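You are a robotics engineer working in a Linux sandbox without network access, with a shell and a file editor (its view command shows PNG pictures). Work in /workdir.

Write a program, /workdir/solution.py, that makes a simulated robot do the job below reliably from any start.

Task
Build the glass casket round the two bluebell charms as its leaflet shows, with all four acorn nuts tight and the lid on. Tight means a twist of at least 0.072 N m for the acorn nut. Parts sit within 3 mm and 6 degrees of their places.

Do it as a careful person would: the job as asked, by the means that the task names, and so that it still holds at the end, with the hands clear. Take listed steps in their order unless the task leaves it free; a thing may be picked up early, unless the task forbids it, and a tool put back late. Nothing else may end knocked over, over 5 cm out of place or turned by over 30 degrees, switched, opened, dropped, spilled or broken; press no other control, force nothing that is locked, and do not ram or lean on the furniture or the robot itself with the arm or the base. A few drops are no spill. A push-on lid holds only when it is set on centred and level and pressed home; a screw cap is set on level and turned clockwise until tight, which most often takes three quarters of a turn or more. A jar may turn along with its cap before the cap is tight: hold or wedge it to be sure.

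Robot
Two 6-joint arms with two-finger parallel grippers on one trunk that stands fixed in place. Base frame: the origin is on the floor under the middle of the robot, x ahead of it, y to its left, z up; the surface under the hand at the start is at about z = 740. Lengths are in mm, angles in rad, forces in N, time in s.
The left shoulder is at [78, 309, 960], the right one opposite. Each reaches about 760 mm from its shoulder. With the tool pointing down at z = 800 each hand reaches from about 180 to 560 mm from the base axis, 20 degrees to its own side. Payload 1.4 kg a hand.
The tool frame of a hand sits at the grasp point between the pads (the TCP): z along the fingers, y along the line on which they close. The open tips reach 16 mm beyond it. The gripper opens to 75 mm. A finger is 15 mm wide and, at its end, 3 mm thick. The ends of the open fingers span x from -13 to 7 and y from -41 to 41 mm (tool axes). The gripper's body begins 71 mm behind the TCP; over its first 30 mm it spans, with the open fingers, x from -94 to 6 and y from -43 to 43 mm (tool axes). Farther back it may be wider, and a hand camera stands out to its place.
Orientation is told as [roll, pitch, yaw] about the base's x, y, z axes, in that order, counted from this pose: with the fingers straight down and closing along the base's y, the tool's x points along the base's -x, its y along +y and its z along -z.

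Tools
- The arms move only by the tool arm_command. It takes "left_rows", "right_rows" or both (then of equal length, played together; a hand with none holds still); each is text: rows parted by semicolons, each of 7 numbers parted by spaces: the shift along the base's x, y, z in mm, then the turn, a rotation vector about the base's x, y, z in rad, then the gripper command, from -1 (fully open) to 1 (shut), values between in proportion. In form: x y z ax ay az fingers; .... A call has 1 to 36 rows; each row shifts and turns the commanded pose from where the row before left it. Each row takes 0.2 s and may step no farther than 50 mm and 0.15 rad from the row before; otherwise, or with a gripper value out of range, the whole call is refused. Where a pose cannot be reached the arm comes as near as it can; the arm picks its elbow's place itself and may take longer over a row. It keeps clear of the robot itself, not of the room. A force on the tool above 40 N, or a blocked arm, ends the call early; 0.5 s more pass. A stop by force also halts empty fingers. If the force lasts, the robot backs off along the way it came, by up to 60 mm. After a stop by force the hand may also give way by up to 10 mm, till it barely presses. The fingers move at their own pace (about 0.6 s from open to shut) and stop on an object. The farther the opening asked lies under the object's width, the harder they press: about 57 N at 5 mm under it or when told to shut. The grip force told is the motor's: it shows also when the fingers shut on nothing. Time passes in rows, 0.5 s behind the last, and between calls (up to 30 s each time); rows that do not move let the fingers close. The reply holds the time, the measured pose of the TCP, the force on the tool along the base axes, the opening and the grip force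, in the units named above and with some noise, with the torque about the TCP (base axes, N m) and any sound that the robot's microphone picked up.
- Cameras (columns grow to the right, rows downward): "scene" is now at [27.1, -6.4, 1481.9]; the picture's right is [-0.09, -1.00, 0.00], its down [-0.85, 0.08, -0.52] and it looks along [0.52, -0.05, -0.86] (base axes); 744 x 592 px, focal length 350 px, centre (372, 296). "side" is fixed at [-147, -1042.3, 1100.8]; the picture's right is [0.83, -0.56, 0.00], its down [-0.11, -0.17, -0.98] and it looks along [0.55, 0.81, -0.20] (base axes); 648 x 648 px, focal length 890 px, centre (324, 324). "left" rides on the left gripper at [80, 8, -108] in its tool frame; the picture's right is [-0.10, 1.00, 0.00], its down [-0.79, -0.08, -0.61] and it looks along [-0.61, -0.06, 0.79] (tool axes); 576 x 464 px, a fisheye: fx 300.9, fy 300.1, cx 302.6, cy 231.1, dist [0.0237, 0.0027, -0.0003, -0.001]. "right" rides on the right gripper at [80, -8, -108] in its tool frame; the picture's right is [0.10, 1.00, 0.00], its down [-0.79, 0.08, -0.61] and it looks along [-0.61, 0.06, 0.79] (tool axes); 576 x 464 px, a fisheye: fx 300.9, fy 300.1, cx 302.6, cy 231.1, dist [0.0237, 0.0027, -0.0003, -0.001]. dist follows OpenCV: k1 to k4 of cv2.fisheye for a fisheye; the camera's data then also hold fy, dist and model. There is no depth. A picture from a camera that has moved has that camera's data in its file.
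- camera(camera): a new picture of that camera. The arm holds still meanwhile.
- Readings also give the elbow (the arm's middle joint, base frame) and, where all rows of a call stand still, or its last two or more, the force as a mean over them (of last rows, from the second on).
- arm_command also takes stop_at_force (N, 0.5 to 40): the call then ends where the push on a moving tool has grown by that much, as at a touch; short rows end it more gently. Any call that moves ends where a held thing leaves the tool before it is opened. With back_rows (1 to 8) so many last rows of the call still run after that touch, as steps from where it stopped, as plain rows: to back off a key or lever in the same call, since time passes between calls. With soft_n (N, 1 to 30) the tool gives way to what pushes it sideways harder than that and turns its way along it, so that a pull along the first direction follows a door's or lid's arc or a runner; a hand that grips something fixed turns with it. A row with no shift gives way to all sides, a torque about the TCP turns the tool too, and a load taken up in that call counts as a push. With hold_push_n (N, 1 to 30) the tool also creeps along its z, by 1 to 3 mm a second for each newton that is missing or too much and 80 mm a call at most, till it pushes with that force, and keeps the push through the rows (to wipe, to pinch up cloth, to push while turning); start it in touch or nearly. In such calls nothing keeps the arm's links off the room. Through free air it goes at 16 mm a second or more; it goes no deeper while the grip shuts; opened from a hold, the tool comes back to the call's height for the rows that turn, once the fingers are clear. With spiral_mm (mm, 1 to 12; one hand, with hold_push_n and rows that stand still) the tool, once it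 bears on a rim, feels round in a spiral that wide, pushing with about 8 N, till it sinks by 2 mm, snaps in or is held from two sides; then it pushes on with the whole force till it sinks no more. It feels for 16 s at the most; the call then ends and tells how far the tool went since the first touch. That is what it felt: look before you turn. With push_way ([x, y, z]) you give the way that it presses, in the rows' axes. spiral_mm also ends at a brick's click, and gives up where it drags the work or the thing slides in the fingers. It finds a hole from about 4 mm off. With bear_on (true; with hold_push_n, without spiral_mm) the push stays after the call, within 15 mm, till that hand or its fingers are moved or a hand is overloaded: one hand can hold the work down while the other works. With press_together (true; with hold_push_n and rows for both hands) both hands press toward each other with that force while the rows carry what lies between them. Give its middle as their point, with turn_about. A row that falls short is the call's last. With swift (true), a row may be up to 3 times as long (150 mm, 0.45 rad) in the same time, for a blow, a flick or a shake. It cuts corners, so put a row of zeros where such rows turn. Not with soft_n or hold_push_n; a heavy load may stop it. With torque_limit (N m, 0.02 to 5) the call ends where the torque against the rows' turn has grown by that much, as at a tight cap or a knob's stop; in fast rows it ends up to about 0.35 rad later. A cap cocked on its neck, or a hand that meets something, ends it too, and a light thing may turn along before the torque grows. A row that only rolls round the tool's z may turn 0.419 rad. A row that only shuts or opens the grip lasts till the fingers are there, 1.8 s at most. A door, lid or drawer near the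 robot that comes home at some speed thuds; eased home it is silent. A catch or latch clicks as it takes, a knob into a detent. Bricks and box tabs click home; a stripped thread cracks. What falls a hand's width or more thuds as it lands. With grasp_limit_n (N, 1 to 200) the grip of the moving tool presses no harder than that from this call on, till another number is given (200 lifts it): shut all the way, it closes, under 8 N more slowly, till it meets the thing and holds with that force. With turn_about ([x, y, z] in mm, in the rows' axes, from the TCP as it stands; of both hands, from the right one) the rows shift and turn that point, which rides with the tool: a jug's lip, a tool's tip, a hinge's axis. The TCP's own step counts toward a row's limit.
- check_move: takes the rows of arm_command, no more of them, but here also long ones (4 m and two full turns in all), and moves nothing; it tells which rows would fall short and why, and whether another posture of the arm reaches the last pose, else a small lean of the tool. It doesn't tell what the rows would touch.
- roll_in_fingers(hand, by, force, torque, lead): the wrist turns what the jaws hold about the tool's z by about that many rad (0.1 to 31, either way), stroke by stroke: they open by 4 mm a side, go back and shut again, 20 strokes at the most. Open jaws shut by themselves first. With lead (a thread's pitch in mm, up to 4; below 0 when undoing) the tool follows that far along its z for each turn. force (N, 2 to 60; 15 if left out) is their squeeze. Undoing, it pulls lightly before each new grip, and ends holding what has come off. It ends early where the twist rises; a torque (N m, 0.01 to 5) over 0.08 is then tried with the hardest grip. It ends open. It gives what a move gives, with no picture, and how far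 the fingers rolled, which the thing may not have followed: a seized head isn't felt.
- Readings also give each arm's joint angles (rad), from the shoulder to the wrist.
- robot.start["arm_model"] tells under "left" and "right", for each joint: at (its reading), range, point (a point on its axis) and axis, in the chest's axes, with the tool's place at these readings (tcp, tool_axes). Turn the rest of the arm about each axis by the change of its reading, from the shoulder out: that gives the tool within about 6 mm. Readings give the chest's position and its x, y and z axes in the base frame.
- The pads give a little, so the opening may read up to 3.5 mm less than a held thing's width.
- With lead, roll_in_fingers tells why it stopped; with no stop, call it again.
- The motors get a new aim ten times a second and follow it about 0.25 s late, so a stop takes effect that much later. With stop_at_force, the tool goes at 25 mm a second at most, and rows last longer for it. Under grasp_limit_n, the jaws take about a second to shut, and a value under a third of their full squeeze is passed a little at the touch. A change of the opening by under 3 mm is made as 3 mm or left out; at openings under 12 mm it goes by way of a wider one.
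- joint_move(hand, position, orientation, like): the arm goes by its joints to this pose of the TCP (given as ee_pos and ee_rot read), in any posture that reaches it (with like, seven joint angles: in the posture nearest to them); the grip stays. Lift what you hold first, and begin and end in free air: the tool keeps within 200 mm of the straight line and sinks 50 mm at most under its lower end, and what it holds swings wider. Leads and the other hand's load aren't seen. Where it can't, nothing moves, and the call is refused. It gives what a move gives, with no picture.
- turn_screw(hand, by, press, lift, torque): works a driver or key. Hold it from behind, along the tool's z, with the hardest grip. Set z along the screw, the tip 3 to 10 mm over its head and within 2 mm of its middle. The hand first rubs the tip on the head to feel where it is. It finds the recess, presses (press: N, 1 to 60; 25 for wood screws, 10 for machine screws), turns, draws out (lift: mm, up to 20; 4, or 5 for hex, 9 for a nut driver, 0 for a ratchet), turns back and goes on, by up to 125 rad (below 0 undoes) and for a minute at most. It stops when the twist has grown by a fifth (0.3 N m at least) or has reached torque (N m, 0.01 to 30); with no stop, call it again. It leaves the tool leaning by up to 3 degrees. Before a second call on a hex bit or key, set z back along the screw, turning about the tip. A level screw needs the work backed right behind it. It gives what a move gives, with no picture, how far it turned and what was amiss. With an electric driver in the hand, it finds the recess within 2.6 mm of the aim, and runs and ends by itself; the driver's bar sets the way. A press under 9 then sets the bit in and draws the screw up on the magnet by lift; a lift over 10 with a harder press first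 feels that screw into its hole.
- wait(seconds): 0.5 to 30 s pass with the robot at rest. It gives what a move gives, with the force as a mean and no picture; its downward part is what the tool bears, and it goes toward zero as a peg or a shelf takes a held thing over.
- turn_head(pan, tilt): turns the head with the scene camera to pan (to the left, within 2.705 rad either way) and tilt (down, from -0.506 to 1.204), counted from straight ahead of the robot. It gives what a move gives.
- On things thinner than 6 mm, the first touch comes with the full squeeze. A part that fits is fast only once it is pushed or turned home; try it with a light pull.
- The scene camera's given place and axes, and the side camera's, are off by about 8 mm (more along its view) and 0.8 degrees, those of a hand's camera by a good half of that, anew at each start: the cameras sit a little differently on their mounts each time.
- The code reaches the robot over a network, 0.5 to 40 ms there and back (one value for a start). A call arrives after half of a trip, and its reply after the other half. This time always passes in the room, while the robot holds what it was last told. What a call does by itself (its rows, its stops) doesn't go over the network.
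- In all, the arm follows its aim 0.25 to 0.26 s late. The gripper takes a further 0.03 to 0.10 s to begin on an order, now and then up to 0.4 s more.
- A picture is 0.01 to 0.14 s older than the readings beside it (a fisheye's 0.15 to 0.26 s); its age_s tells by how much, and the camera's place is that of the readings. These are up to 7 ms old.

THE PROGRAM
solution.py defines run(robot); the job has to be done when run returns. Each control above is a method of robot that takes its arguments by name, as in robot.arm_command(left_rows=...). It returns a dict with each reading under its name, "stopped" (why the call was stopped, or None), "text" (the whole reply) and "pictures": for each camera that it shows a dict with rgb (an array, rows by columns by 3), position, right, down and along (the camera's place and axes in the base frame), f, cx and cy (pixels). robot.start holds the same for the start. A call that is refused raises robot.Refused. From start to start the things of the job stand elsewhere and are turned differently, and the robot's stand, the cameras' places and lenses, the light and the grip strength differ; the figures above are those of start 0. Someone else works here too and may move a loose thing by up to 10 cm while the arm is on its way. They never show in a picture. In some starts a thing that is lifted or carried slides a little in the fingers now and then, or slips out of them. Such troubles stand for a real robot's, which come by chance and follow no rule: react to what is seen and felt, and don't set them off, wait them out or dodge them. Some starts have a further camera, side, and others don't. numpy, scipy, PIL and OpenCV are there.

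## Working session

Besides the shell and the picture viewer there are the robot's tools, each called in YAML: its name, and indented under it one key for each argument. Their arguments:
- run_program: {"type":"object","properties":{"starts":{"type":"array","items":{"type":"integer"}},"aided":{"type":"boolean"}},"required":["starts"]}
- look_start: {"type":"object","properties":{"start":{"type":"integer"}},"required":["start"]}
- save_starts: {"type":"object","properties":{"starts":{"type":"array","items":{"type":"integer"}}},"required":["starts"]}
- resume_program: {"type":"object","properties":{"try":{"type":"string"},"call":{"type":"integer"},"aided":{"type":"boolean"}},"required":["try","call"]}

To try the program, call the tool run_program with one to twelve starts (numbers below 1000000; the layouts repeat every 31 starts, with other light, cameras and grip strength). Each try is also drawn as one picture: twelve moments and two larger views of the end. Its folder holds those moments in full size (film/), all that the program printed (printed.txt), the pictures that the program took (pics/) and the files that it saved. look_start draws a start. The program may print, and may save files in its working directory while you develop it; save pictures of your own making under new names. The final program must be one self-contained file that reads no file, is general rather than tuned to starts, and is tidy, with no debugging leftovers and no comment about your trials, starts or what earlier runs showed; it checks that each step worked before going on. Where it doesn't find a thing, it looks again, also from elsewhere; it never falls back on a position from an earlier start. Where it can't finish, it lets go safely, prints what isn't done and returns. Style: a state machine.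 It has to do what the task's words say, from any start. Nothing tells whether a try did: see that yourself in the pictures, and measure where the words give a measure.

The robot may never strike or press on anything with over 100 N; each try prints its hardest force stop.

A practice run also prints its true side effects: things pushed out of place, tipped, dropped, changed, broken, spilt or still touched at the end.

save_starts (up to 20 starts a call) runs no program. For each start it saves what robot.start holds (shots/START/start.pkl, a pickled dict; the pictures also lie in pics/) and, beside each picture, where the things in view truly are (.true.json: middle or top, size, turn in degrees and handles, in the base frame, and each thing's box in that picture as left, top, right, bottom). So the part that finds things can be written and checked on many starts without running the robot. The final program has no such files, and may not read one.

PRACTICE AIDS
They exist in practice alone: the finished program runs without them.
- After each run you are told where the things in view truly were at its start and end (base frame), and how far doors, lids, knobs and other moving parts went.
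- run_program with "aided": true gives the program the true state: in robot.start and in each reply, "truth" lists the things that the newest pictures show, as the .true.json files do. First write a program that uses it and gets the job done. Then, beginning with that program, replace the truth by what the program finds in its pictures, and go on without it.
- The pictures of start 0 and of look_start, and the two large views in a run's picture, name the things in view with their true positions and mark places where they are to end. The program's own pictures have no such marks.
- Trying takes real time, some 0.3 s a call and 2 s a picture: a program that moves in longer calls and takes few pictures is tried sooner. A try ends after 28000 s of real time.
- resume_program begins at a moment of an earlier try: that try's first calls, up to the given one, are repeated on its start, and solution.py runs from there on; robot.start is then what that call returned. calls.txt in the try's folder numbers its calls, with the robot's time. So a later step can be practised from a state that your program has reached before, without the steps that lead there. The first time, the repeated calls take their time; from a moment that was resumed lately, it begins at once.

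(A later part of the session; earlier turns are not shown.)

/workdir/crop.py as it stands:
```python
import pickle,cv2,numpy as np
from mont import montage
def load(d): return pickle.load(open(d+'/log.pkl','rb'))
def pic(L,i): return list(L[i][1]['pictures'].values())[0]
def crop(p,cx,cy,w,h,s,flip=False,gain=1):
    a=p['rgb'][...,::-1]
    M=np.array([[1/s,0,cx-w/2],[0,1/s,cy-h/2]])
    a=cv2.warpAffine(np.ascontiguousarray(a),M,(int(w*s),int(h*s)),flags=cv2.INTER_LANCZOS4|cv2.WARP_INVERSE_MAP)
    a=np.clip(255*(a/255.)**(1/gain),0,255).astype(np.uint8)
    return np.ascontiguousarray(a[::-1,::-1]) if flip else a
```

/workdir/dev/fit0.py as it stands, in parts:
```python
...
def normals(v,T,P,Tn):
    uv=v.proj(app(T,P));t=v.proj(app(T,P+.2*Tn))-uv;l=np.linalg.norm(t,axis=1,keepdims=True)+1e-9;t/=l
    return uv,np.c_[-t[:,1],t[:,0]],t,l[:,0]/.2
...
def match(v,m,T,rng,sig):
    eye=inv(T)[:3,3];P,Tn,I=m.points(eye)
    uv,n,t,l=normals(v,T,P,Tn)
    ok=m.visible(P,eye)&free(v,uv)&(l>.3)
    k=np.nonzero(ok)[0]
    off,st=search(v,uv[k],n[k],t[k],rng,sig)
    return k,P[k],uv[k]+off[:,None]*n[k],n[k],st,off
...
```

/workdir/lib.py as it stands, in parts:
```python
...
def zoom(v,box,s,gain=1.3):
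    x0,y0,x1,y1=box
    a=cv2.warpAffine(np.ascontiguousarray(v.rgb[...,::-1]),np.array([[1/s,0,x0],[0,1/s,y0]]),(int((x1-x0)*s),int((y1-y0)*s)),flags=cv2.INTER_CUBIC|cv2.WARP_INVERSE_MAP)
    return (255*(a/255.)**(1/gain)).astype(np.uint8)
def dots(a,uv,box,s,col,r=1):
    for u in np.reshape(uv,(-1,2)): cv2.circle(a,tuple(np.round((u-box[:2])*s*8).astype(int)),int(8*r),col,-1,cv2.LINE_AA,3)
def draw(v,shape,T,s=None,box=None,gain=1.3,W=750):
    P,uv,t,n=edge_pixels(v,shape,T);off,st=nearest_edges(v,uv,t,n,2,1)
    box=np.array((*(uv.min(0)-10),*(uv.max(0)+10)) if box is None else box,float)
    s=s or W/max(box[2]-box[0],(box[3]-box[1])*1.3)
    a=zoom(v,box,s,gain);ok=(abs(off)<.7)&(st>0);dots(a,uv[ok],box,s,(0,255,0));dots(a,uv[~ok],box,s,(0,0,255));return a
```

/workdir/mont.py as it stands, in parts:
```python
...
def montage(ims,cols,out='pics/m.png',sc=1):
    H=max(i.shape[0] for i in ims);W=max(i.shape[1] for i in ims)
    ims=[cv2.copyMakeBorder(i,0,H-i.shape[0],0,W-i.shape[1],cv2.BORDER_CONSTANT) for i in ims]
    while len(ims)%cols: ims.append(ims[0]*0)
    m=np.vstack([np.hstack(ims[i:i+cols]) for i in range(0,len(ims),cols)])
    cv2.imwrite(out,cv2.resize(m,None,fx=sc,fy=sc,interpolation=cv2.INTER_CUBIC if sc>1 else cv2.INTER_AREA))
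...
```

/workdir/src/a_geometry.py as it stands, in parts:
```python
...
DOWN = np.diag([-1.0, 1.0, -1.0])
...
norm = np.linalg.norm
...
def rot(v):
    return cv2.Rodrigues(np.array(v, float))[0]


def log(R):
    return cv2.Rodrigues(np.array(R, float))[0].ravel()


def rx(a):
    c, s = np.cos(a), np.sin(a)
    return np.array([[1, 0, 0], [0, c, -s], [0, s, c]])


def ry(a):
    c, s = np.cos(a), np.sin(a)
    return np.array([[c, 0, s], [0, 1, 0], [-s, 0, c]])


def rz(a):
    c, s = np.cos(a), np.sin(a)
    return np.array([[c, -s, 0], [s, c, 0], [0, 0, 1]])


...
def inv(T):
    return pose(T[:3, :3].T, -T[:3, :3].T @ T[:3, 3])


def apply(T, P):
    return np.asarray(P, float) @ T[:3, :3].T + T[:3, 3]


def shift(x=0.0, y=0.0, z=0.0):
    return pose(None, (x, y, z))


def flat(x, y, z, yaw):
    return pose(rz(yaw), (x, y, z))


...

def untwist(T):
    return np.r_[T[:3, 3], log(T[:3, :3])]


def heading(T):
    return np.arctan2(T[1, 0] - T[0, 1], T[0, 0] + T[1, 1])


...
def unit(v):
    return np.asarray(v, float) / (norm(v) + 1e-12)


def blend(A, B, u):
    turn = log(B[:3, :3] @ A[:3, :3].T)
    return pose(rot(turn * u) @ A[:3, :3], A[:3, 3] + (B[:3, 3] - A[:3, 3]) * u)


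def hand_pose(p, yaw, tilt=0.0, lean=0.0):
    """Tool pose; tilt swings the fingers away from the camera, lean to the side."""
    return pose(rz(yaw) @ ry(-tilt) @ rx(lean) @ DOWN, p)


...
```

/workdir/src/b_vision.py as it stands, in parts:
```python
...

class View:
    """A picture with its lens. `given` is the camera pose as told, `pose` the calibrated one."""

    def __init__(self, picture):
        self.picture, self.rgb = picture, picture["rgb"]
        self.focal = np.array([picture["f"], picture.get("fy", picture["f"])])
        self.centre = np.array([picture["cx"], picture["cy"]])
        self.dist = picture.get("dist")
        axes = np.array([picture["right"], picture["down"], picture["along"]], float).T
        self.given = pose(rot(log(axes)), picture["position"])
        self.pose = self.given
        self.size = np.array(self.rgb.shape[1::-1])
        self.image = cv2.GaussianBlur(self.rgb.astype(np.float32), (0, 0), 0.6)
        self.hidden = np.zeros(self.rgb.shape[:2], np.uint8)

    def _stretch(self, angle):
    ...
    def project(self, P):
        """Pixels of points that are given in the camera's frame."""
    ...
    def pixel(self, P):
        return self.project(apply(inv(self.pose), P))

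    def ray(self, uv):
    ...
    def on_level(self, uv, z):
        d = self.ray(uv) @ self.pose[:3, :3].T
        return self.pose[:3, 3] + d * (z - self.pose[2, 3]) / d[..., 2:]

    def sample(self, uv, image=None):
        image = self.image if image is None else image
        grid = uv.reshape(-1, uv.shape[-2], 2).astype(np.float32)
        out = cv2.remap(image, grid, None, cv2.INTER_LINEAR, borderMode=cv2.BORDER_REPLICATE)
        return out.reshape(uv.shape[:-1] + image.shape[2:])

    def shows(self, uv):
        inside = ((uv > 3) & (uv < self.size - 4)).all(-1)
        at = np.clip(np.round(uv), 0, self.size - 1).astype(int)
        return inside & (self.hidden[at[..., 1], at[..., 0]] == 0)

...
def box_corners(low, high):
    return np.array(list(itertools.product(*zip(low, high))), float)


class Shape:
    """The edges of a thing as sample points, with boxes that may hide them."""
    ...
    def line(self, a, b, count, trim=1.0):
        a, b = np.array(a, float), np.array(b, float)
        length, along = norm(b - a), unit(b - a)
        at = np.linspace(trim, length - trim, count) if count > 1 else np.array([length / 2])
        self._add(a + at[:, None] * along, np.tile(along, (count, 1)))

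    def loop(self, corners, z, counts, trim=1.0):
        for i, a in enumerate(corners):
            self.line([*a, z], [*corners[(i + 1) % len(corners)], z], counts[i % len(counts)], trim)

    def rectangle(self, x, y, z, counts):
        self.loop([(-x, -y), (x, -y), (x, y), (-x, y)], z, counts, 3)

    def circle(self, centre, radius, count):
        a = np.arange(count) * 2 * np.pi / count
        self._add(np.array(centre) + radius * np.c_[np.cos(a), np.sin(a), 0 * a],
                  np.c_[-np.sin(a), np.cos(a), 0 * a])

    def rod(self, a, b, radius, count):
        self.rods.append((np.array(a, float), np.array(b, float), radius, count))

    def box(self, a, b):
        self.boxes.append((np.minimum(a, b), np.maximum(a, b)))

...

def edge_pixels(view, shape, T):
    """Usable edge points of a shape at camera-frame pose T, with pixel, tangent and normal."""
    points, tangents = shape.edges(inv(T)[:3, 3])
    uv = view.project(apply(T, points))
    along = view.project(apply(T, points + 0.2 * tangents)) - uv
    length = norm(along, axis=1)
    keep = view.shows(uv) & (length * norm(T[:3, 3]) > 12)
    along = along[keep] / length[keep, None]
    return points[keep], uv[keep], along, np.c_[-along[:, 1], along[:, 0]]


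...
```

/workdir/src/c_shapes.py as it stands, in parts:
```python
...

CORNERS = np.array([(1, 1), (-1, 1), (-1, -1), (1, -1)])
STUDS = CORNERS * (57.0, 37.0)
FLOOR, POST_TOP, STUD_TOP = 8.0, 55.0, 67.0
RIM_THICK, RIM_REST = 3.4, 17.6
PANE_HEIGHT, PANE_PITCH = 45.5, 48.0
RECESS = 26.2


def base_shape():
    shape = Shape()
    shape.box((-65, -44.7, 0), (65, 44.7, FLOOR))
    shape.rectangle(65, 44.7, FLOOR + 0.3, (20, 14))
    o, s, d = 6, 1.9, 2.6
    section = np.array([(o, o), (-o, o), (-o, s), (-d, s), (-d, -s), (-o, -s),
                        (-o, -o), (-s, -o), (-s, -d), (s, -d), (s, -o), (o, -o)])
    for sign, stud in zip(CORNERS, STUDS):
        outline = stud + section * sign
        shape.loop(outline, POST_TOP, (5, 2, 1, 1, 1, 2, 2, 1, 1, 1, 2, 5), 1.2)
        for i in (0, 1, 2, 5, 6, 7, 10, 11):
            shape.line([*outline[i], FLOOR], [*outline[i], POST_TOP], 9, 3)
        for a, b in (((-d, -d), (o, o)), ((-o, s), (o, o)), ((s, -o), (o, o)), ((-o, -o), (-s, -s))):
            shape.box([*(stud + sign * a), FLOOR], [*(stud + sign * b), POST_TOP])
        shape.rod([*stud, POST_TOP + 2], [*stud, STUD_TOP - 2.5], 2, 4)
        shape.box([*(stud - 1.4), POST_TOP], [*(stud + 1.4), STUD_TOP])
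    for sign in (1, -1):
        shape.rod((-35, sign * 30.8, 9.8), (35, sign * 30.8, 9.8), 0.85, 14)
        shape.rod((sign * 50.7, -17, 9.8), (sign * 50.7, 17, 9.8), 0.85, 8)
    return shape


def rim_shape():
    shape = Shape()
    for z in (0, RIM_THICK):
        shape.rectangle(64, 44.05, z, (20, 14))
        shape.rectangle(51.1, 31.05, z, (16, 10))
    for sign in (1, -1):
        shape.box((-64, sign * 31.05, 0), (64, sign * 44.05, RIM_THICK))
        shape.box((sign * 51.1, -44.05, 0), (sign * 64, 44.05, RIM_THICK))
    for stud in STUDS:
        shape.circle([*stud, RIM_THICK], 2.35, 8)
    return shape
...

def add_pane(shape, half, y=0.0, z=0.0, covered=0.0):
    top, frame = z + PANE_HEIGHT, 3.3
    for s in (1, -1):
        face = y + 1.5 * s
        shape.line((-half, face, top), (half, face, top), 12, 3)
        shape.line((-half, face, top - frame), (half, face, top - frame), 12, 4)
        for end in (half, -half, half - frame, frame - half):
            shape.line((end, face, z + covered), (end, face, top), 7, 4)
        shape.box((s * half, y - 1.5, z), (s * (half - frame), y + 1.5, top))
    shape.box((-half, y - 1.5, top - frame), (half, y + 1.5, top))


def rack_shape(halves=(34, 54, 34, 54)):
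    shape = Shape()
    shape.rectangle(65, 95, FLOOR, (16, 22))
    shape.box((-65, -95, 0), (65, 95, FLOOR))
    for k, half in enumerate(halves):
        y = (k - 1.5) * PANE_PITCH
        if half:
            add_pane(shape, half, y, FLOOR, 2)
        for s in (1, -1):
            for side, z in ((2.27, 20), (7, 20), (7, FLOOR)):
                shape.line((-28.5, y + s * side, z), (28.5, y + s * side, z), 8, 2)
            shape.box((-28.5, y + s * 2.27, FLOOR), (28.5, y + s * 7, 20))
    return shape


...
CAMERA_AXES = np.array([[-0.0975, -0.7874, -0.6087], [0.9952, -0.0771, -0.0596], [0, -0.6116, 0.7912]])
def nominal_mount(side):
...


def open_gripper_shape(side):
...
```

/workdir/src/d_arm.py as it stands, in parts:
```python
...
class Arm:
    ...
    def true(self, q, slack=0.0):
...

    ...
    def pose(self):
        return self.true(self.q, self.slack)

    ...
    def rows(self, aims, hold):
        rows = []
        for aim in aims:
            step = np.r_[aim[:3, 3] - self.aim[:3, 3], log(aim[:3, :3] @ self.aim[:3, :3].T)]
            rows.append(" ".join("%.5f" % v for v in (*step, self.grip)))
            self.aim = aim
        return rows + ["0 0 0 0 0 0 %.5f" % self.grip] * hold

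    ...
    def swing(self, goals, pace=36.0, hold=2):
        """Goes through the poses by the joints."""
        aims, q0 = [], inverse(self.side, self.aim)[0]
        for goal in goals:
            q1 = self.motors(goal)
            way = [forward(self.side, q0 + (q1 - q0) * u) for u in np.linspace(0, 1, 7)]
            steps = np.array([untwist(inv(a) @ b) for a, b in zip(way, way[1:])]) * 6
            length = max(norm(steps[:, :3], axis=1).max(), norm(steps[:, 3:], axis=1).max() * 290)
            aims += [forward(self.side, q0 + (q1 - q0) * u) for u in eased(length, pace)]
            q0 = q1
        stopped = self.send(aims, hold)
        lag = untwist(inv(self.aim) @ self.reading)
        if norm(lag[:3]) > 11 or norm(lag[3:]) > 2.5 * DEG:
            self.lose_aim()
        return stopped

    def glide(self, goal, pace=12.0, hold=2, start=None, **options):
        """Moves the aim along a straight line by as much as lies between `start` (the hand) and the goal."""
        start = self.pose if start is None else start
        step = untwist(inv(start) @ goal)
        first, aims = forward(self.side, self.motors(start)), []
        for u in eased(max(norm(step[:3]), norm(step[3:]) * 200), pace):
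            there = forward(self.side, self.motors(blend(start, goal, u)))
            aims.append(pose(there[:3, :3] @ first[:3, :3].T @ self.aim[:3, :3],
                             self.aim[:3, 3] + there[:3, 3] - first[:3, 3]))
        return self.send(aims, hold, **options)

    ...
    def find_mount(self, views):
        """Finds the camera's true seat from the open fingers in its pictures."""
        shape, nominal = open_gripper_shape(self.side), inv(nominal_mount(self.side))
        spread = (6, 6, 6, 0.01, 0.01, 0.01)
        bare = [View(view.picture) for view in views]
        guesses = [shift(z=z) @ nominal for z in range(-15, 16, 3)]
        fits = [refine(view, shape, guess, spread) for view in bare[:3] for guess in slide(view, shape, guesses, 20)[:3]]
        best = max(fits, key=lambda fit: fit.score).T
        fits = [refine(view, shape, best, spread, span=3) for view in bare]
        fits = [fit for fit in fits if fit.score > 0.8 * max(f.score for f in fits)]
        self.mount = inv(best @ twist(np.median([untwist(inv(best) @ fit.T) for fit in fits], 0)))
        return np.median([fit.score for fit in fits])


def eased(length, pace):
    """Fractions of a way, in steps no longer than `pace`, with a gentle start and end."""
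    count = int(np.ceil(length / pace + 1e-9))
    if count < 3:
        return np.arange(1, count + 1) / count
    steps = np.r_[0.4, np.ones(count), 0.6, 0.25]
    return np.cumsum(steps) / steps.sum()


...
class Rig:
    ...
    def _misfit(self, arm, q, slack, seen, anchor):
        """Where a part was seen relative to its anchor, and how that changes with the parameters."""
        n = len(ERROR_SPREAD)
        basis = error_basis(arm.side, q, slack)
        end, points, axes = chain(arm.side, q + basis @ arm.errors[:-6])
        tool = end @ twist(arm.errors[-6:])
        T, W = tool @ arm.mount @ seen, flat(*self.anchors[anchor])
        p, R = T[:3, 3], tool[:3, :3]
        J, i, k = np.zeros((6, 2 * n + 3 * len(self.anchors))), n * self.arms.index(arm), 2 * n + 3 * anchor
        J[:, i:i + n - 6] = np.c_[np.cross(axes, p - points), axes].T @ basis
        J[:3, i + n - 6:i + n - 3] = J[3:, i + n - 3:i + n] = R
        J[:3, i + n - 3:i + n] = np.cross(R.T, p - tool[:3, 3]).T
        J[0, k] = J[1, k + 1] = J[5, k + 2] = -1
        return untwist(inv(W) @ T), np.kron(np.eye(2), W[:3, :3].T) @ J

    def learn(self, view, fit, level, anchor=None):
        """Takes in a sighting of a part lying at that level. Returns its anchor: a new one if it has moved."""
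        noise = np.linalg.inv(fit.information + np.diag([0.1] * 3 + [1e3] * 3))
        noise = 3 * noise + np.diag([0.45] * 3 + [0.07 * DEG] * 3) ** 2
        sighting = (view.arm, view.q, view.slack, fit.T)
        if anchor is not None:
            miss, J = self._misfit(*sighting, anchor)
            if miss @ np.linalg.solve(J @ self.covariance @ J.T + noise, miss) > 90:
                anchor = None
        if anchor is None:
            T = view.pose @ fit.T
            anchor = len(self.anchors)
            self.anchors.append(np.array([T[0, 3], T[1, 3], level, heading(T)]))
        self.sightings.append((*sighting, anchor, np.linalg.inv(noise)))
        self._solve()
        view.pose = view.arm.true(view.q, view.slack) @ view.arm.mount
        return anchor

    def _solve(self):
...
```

View /workdir/pics/m.png

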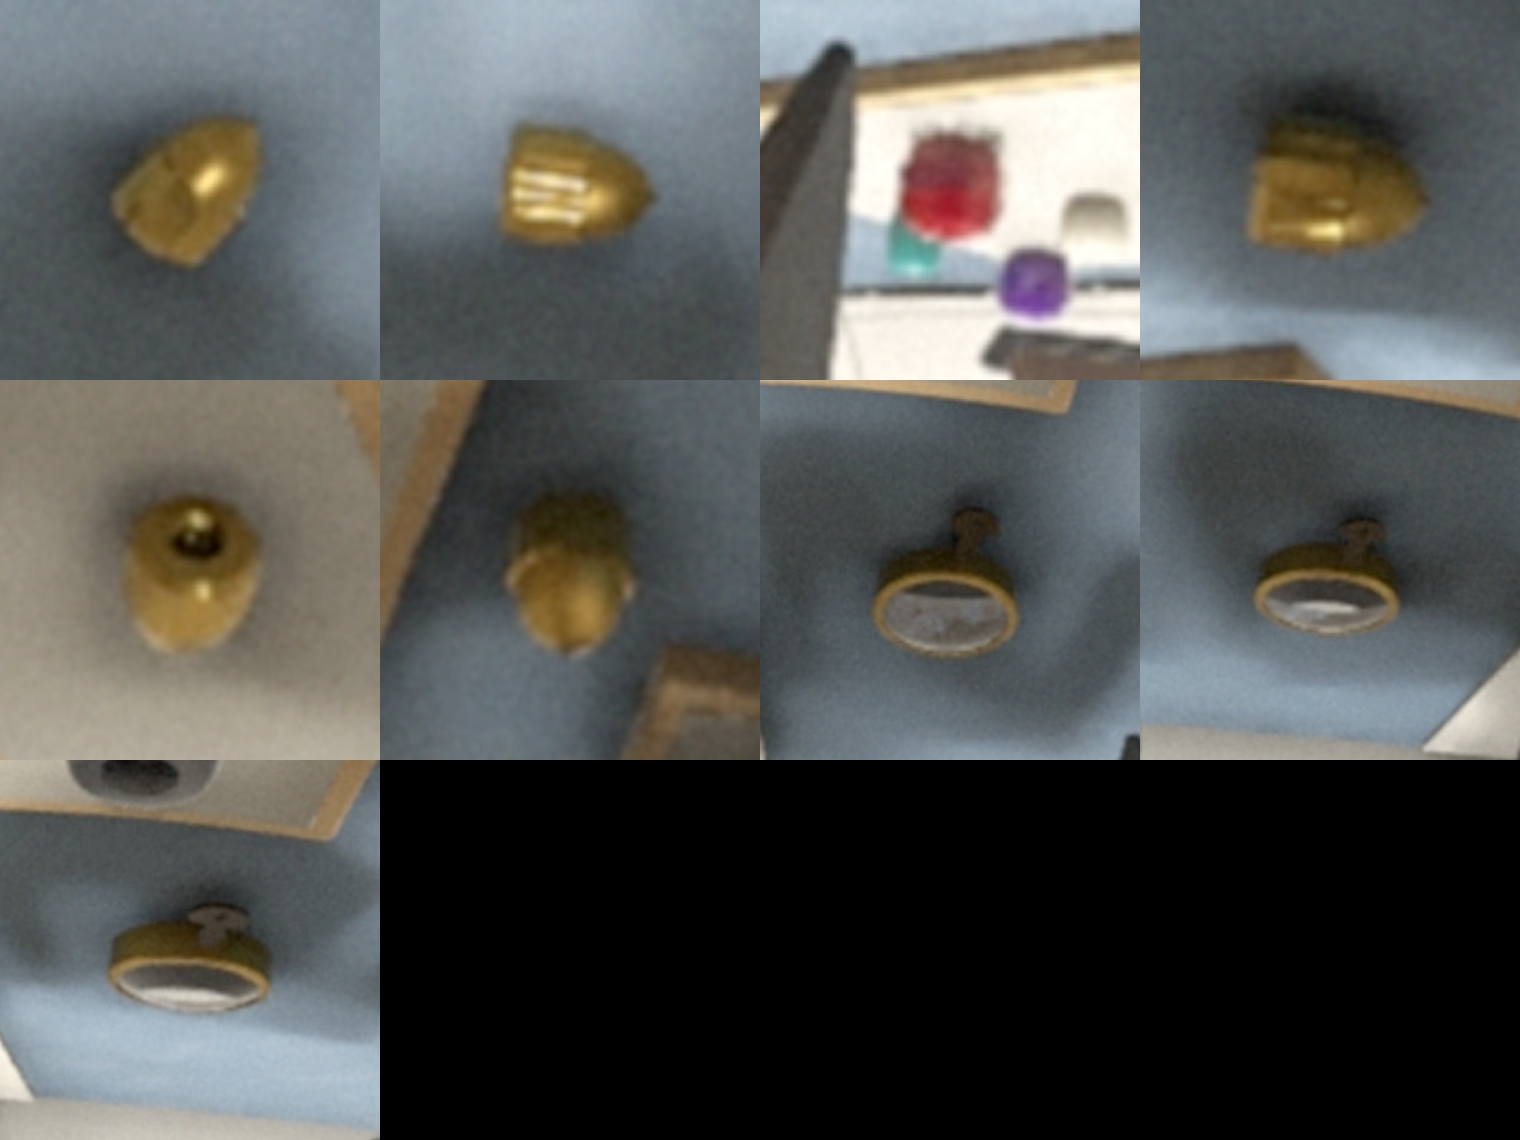

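```bash
cd /workdir && python3 - <<'E'
s=open('src/b_vision.py').read()
i=s.index('def edge_pixels');s=s[:i]+'''class Turned(Shape):
    """A convex body of revolution about z: its outline counts as an edge, too."""

    def __init__(self, profile):
        super().__init__()
        a = np.arange(40) * np.pi / 20
        self.skin = np.vstack([np.c_[r * np.cos(a), r * np.sin(a), z + 0 * a] for z, r in profile])

    def edges(self, eye):
        ahead = unit(self.skin.mean(0) - eye)
        across = unit(np.cross(ahead, np.eye(3)[abs(ahead).argmin()]))
        rays = self.skin - eye
        seen = np.c_[rays @ across, rays @ np.cross(ahead, across)] / (rays @ ahead)[:, None] * 1000
        hull = cv2.convexHull(seen.astype(np.float32), returnPoints=False).ravel()
        hull = np.r_[hull, hull[0]]
        run = np.r_[0, np.cumsum(norm(np.diff(seen[hull], axis=0), axis=1))]
        at = (np.arange(48) + np.array([[0], [-0.4], [0.4]])) * run[-1] / 48 % run[-1]
        outline, before, after = np.stack([np.interp(at, run, c) for c in self.skin[hull].T], -1)
        tangents = after - before - np.outer((after - before) @ ahead, ahead)
        points, inner = super().edges(eye)
        return np.vstack([outline, points]), np.vstack([tangents / norm(tangents, axis=1)[:, None], inner])


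def edge_pixels(view, shape, T):
    """Usable edge points of a shape at pose T, with their pixels, tangents and normals."""
    points, tangents = shape.edges(apply(inv(T), view.pose[:3, 3]))
    seen = inv(view.pose) @ T
    uv = view.project(apply(seen, points))
    along = view.project(apply(seen, points + 0.2 * tangents)) - uv
    length = norm(along, axis=1)
    keep = view.shows(uv) & (length * norm(seen[:3, 3]) > 12)
    along = along[keep] / length[keep, None]
    return points[keep], uv[keep], along, np.c_[-along[:, 1], along[:, 0]]


def nearest_edges(view, uv, along, normal, span, sigma):
    """Offset along the normal, and weight, of the likeliest colour step near each pixel."""
    offsets = np.arange(-span - 1.5, span + 1.51, 0.5)
    grid = uv[:, None] + offsets[None, :, None] * normal[:, None]
    profile = sum(view.sample(grid + s * along[:, None]) for s in (-1, 0, 1)) / 3
    step = norm(profile[:, 2:] - profile[:, :-2], axis=2)
    mid, offsets = step[:, 1:-1], offsets[2:-2]
    peak = (mid >= step[:, :-2]) & (mid > step[:, 2:])
    merit = peak * mid / (mid + 15) * np.exp(-0.5 * (offsets / sigma) ** 2)
    i, j = np.arange(len(uv)), merit.argmax(1)
    a, b, c = step[i, j], step[i, j + 1], step[i, j + 2]
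    found = (merit[i, j] > 0) & (b > 4)
    return found * (offsets[j] + 0.25 * (a - c) / np.minimum(a - 2 * b + c, -1e-6)), found * b / (b + 15)


class Fit:
    """A shape's pose, how well it fits, on how many points, and how sure it is."""

    def __init__(self, T, score=0.0, count=0, information=None):
        self.pose, self.score, self.count, self.information = T, score, count, information


def best(fits):
    return max(fits, key=lambda fit: fit.score, default=Fit(None))


FREE = (20, 20, 20, 0.15, 0.15, 0.15)


def refine(views, shape, T, spread=FREE, span=8, prior=None):
    """Moves a shape from T until its edges lie on those of the pictures, held to `prior` within `spread`."""
    prior, stiffness = T if prior is None else prior, np.diag(1 / np.square(spread))
    steps = np.diag([0.01] * 3 + [1e-4] * 3)
    for reach, sigma in ((8, 6), (6, 4), (4, 3), (3, 2), (2, 1.5), (2, 1), (2, 1)):
        if reach > span:
            continue
        matches = []
        for view in views:
            points, uv, along, normal = edge_pixels(view, shape, T)
            if len(points) >= 12:
                offset, strength = nearest_edges(view, uv, along, normal, reach, sigma)
                matches.append((view, points, uv + offset[:, None] * normal, normal, strength, offset))
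        if not matches:
            return Fit(T)
        strength, offset = (np.concatenate([match[i] for match in matches]) for i in (4, 5))
        for _ in range(2):
            trials = [T] + [moved(T, step) for step in steps]
            miss = np.hstack([((view.pixel(np.array([apply(A, points) for A in trials])) - target) * normal).sum(2)
                              for view, points, target, normal, _, _ in matches])
            J = (miss[1:] - miss[0]).T / steps.diagonal()
            weight = strength / (1 + (miss[0] / (0.4 * sigma)) ** 2) / (0.5 * sigma) ** 2
            information = J.T @ (J * weight[:, None])
            pull = J.T @ (weight * miss[0]) + stiffness @ between(prior, T)
            T = moved(T, -np.linalg.solve(information + stiffness, pull))
    return Fit(T, (strength * np.exp(-0.5 * (offset / 0.6) ** 2)).mean(), len(offset), information)


def edge_maps(view):
    """Edge strength of the picture for eight directions of the normal."""
    if view.maps is None:
        gx, gy = (cv2.Sobel(view.image, cv2.CV_32F, *d, scale=1 / 8) for d in ((1, 0), (0, 1)))
        xx, xy, yy = (gx * gx).sum(2), (gx * gy).sum(2), (gy * gy).sum(2)
        across = [np.sqrt(abs(xx * np.cos(a) ** 2 + xy * np.sin(2 * a) + yy * np.sin(a) ** 2))
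                  for a in np.arange(8) * np.pi / 8]
        clean = [np.maximum(across[i] - across[i - 4], 0) * (view.hidden == 0) for i in range(8)]
        view.maps = [cv2.GaussianBlur((c / (c + 8)).astype(np.float32), (0, 0), 1.2) for c in clean]
    return view.maps


def slide(view, shape, guesses, span):
    """Slides each guessed pose over the picture to where it fits best; best ones first."""
    maps, found = [np.pad(m, span) for m in edge_maps(view)], []
    for T in guesses:
        _, uv, _, normal = edge_pixels(view, shape, T)
        if len(uv) < 12:
            continue
        bins = np.round(np.arctan2(normal[:, 1], normal[:, 0]) * 8 / np.pi).astype(int) % 8
        total = sum(maps[b][y:y + 2 * span + 1, x:x + 2 * span + 1]
                    for (x, y), b in zip(np.round(uv).astype(int), bins))
        move = np.array(np.unravel_index(total.argmax(), total.shape))[::-1] - span
        middle = uv.mean(0)
        turn = rot(np.cross(view.ray(middle), view.ray(middle + move)))
        found.append((total.max() / (len(uv) + 20), view.pose @ pose(turn) @ inv(view.pose) @ T))
    return [T for _, T in sorted(found, key=lambda f: -f[0])]


def search(view, shape, T, span, turns=(-0.08, -0.04, 0, 0.04, 0.08), scales=(0.95, 1, 1.05), **options):
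    """Fits a shape that lies within `span` pixels of pose T."""
    sight = T[:3, 3] - view.pose[:3, 3]
    guesses = [moved(T, np.r_[sight * (scale - 1), 0, 0, turn]) for turn in turns for scale in scales]
    return best(refine([view], shape, guess, **options) for guess in slide(view, shape, guesses, span)[:3])
'''
s=s.replace("        self.hidden = np.zeros(self.rgb.shape[:2], np.uint8)\n","        self.hidden, self.maps = np.zeros(self.rgb.shape[:2], np.uint8), None\n")
s=s.replace('''class View:
    """A picture with its lens. `given` is the camera pose as told, `pose` the calibrated one."""''','''class View:
    """A picture with its lens and the camera's pose."""''')
s=s.replace('''        self.given = pose(rot(log(axes)), picture["position"])
        self.pose = self.given
''','''        self.pose = pose(rot(log(axes)), picture["position"])
''')
open('src/b_vision.py','w').write(s)

s=open('src/a_geometry.py').read()
s=s.replace('''def untwist(T):
    return np.r_[T[:3, 3], log(T[:3, :3])]
''','''def between(A, B):
    """Shift and turn, along the base's axes, that bring pose A to pose B."""
    return np.r_[B[:3, 3] - A[:3, 3], log(B[:3, :3] @ A[:3, :3].T)]


def moved(T, step):
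    return pose(rot(step[3:]) @ T[:3, :3], T[:3, 3] + step[:3])
''')
s=s.replace('''def blend(A, B, u):
    turn = log(B[:3, :3] @ A[:3, :3].T)
    return pose(rot(turn * u) @ A[:3, :3], A[:3, 3] + (B[:3, 3] - A[:3, 3]) * u)


''','')
s=s.replace('''def hand_pose(''','''def levelled(T):
    return flat(*T[:3, 3], heading(T))


def hand_pose(''')
open('src/a_geometry.py','w').write(s)

s=open('src/d_arm.py').read()
s=s.replace("step = np.r_[aim[:3, 3] - self.aim[:3, 3], log(aim[:3, :3] @ self.aim[:3, :3].T)]\n            rows.append(\" \".join(\"%.5f\" % v for v in (*step, self.grip)))","rows.append(\" \".join(\"%.5f\" % v for v in (*between(self.aim, aim), self.grip)))")
s=s.replace("untwist(inv(a) @ b)","between(a, b)").replace("untwist(inv(self.aim) @ self.reading)","between(self.aim, self.reading)").replace("untwist(inv(start) @ goal)","between(start, goal)").replace("blend(start, goal, u)","moved(start, step * u)")
i=s.index('        shape, nominal = open_gripper');j=s.index('def eased')
s=s[:i]+'''        shape, nominal = open_gripper_shape(self.side), nominal_mount(self.side)
        spread, bare = (6, 6, 6, 0.01, 0.01, 0.01), [View(view.picture) for view in views]
        for view in bare:
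            view.pose = nominal
        guesses = [shift(*nominal[:3, 2] * z) for z in range(-15, 16, 3)]
        seat = best(refine([view], shape, guess, spread, prior=np.eye(4))
                    for view in bare[:3] for guess in slide(view, shape, guesses, 20)[:3])
        seat = refine(bare, shape, seat.pose, spread, 3, np.eye(4))
        self.mount = inv(seat.pose) @ nominal
        return seat.score


'''+s[j:]
s=s.replace("return untwist(inv(W) @ T), np.kron(np.eye(2), W[:3, :3].T) @ J","return between(W, T), J")
s=s.replace("sighting = (view.arm, view.q, view.slack, fit.T)","sighting = (view.arm, view.q, view.slack, inv(view.pose) @ fit.pose)")
s=s.replace('''            T = view.pose @ fit.T
            anchor = len(self.anchors)
            self.anchors.append(np.array([T[0, 3], T[1, 3], level, heading(T)]))''','''            anchor = len(self.anchors)
            self.anchors.append(np.array([*fit.pose[:2, 3], level, heading(fit.pose)]))''')
s=s.replace("        view.pose = view.arm.true(view.q, view.slack) @ view.arm.mount\n        return anchor","        view.pose = view.arm.true(view.q, view.slack) @ view.arm.mount\n        fit.pose = view.pose @ sighting[3]\n        return anchor")
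open('src/d_arm.py','w').write(s)

s=open('src/c_shapes.py').read()
i=s.index('CORNERS =');j=s.index('def add_pane')
s=s[:i]+'''CORNERS = np.array([(1, 1), (-1, 1), (-1, -1), (1, -1)])
STUDS = CORNERS * (57.0, 37.0)
FLOOR, POST_TOP, STUD_TOP = 11.6, 58.0, 67.0
BOARD, RIM_THICK, RIM_REST = 8.0, 4.0, 17.0
PANE_HEIGHT, PANE_PITCH = 45.5, 48.0
RECESS, RECESS_FLOOR = 26.2, 9.0
NUT_PROFILE = ((0, 5.6), (0.7, 6.4), (8.3, 6.4), (9, 6.0), (11, 5.6), (13, 4.8), (15, 3.5), (16.5, 2.1), (18, 0.3))


def base_shape():
    shape = Shape()
    shape.box((-64.75, -44.8, 7.8), (64.75, 44.8, FLOOR))
    for z in (7.8, FLOOR):
        shape.rectangle(64.75, 44.8, z, (20, 14))
    o, s, d = 6, 1.9, 2.6
    section = np.array([(o, o), (-o, o), (-o, s), (-d, s), (-d, -s), (-o, -s),
                        (-o, -o), (-s, -o), (-s, -d), (s, -d), (s, -o), (o, -o)])
    for sign, stud in zip(CORNERS, STUDS):
        outline = stud + section * sign
        shape.loop(outline, POST_TOP, (5, 2, 1, 1, 1, 2, 2, 1, 1, 1, 2, 5), 1.2)
        for i in (0, 1, 2, 5, 6, 7, 10, 11):
            shape.line([*outline[i], FLOOR], [*outline[i], POST_TOP], 9, 3)
        for a, b in (((-d, -d), (o, o)), ((-o, s), (o, o)), ((s, -o), (o, o)), ((-o, -o), (-s, -s))):
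            shape.box([*(stud + sign * a), FLOOR], [*(stud + sign * b), POST_TOP])
        shape.rod([*stud, POST_TOP + 2], [*stud, STUD_TOP - 2], 2, 4)
        shape.box([*(stud - 1.3), POST_TOP], [*(stud + 1.3), STUD_TOP])
    for sign in (1, -1):
        shape.rod((-35, sign * 30.8, 12.7), (35, sign * 30.8, 12.7), 0.85, 14)
        shape.rod((sign * 50.7, -17, 12.7), (sign * 50.7, 17, 12.7), 0.85, 8)
    return shape


def rim_shape():
    shape = Shape()
    for z in (0.5, RIM_THICK):
        shape.rectangle(63.85, 43.9, z, (20, 14))
        shape.rectangle(51.1, 31.05, z, (16, 10))
    for sign in (1, -1):
        shape.box((-63.85, sign * 31.05, 0.5), (63.85, sign * 43.9, RIM_THICK))
        shape.box((sign * 51.1, -43.9, 0.5), (sign * 63.85, 43.9, RIM_THICK))
    for stud in STUDS:
        shape.circle([*stud, RIM_THICK], 2.4, 8)
    return shape


def lid_shape():
    shape, x, y, c = Shape(), 56, 36, 11
    outline = [(c - x, -y), (x - c, -y), (x, c - y), (x, y - c), (x - c, y), (c - x, y), (-x, y - c), (-x, c - y)]
    shape.loop(outline, 10, (18, 3, 10, 3), 1.5)
    shape.rectangle(46, 26, 10, (16, 10))
    shape.box((-4.5, -4.5, 14), (4.5, 4.5, 26))
    shape.rod((0, 0, 20), (0, 0, 24.5), 7, 5)
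    return shape


def cushion_shape():
    shape = Shape()
    shape.rectangle(49, 29, 12, (18, 10))
    shape.rectangle(48.4, 28.4, 0.3, (18, 10))
    shape.box((-49, -29, 7), (49, 29, 12))
    shape.box((-48.4, -28.4, 0.3), (48.4, 28.4, 8))
    for sign in (1, -1):
        shape.circle((sign * RECESS, 0, 12), 18.4, 24)
    return shape


def charm_shape():
    """The bail points along x."""
    shape = Turned(((0, 16.5), (0.5, 17), (9.5, 17), (10, 16.5)))
    shape.circle((0, 0, 10), 14.8, 24)
    return shape


'''+s[j:]
k=s.index('def rack_shape');s=s[:k]+s[k:].replace('FLOOR','BOARD').replace("shape.rectangle(65, 95, BOARD, (16, 22))\n    shape.box((-65, -95, 0), (65, 95, BOARD))","shape.rectangle(64.7, 94.6, BOARD, (16, 22))").replace("(7, 20), (7, BOARD)","(7.9, 19.6), (7.9, BOARD)").replace("(2.27, 20)","(2.27, 19.6)").replace("y + s * 7, 20","y + s * 7.9, 19.6")
s+='''

def gripper_points():
    """Points on one finger (shut, at y > 0) and on the rest of the hand, for keeping clear of things."""
    finger = []
    for z in (16, 13, 10, 6, 2, -3, -8, -14, -20, -27, -34, -42, -50, -58, -66):
        rear = np.interp(-z, (-16, -2, 34, 50, 62), (-4.5, -17, -50, -72, -94))
        thick = np.interp(-z, (-16, 12, 30, 50, 64), (2.8, 7.7, 15.4, 23.6, 26))
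        xs = np.linspace(rear, 6.8, int((6.8 - rear) / 6) + 2)
        finger += [(x, y, z) for x in xs for y in (0.2, thick)]
        finger += [(x, y, z) for x in (rear, 6.8) for y in np.arange(5, thick - 2, 6)]
    body = list(itertools.product(np.linspace(-94, 7, 9), np.linspace(-43, 43, 8), (-71,)))
    body += itertools.product((-94, -44, 7), (-43, 0, 43), (-86, -101))
    body += [(-44 + 33 * np.cos(a), 33 * np.sin(a), z) for a in np.arange(8) * np.pi / 4 for z in (-130, -170, -210)]
    camera = box_corners((-15, -22, -28), (15, 22, 2))[:, [1, 0, 2]] @ CAMERA_AXES.T + (80, 0, -108)
    return np.array(finger), np.vstack([body, camera, (camera + camera[::-1][[4, 5, 6, 7, 0, 1, 2, 3]]) / 2])
'''
open('src/c_shapes.py','w').write(s)
E
sed -i 's/^def draw(v,shape,T/def draw(v,shape,T/' lib.py
cat > t.py <<'E'
from lib import *
for s in(0,5,22,30):
    r=pickle.load(open(f'shots/{s}/start.pkl','rb'));v=View(r['pictures']['scene'])
    if s==0: print(v.on_level(np.array([(87,440),(627,394),(676,562.)]),890))
from crop import load,pic
L=load('runs/006_start3');v=View(pic(L,229));r=L[227][1];ims=[]
for h in('left','right'):
    T=pose(rz(r[h+'_ee_rot'][2])@ry(r[h+'_ee_rot'][1])@rx(r[h+'_ee_rot'][0])@DOWN,r[h+'_ee_pos'])
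    f,b=gripper_points();c=v.pixel(apply(T,(0,0,-80)));box=np.array([*(c-100),*(c+100)]);a=zoom(v,box,3.7,1.8)
    dots(a,v.pixel(apply(T,b[-16:])),box,3.7,(0,0,255),2);dots(a,v.pixel(apply(T,f[:4]+(0,r[h+'_finger_gap']/2,0))),box,3.7,(0,255,0),2);ims.append(a)
montage(ims,2)
E
python3 t.py
```

```text
[[ 157.9   434.71  890.  ]
 [ 152.76 -450.02  890.  ]
 [ -71.95 -410.81  890.  ]]
```

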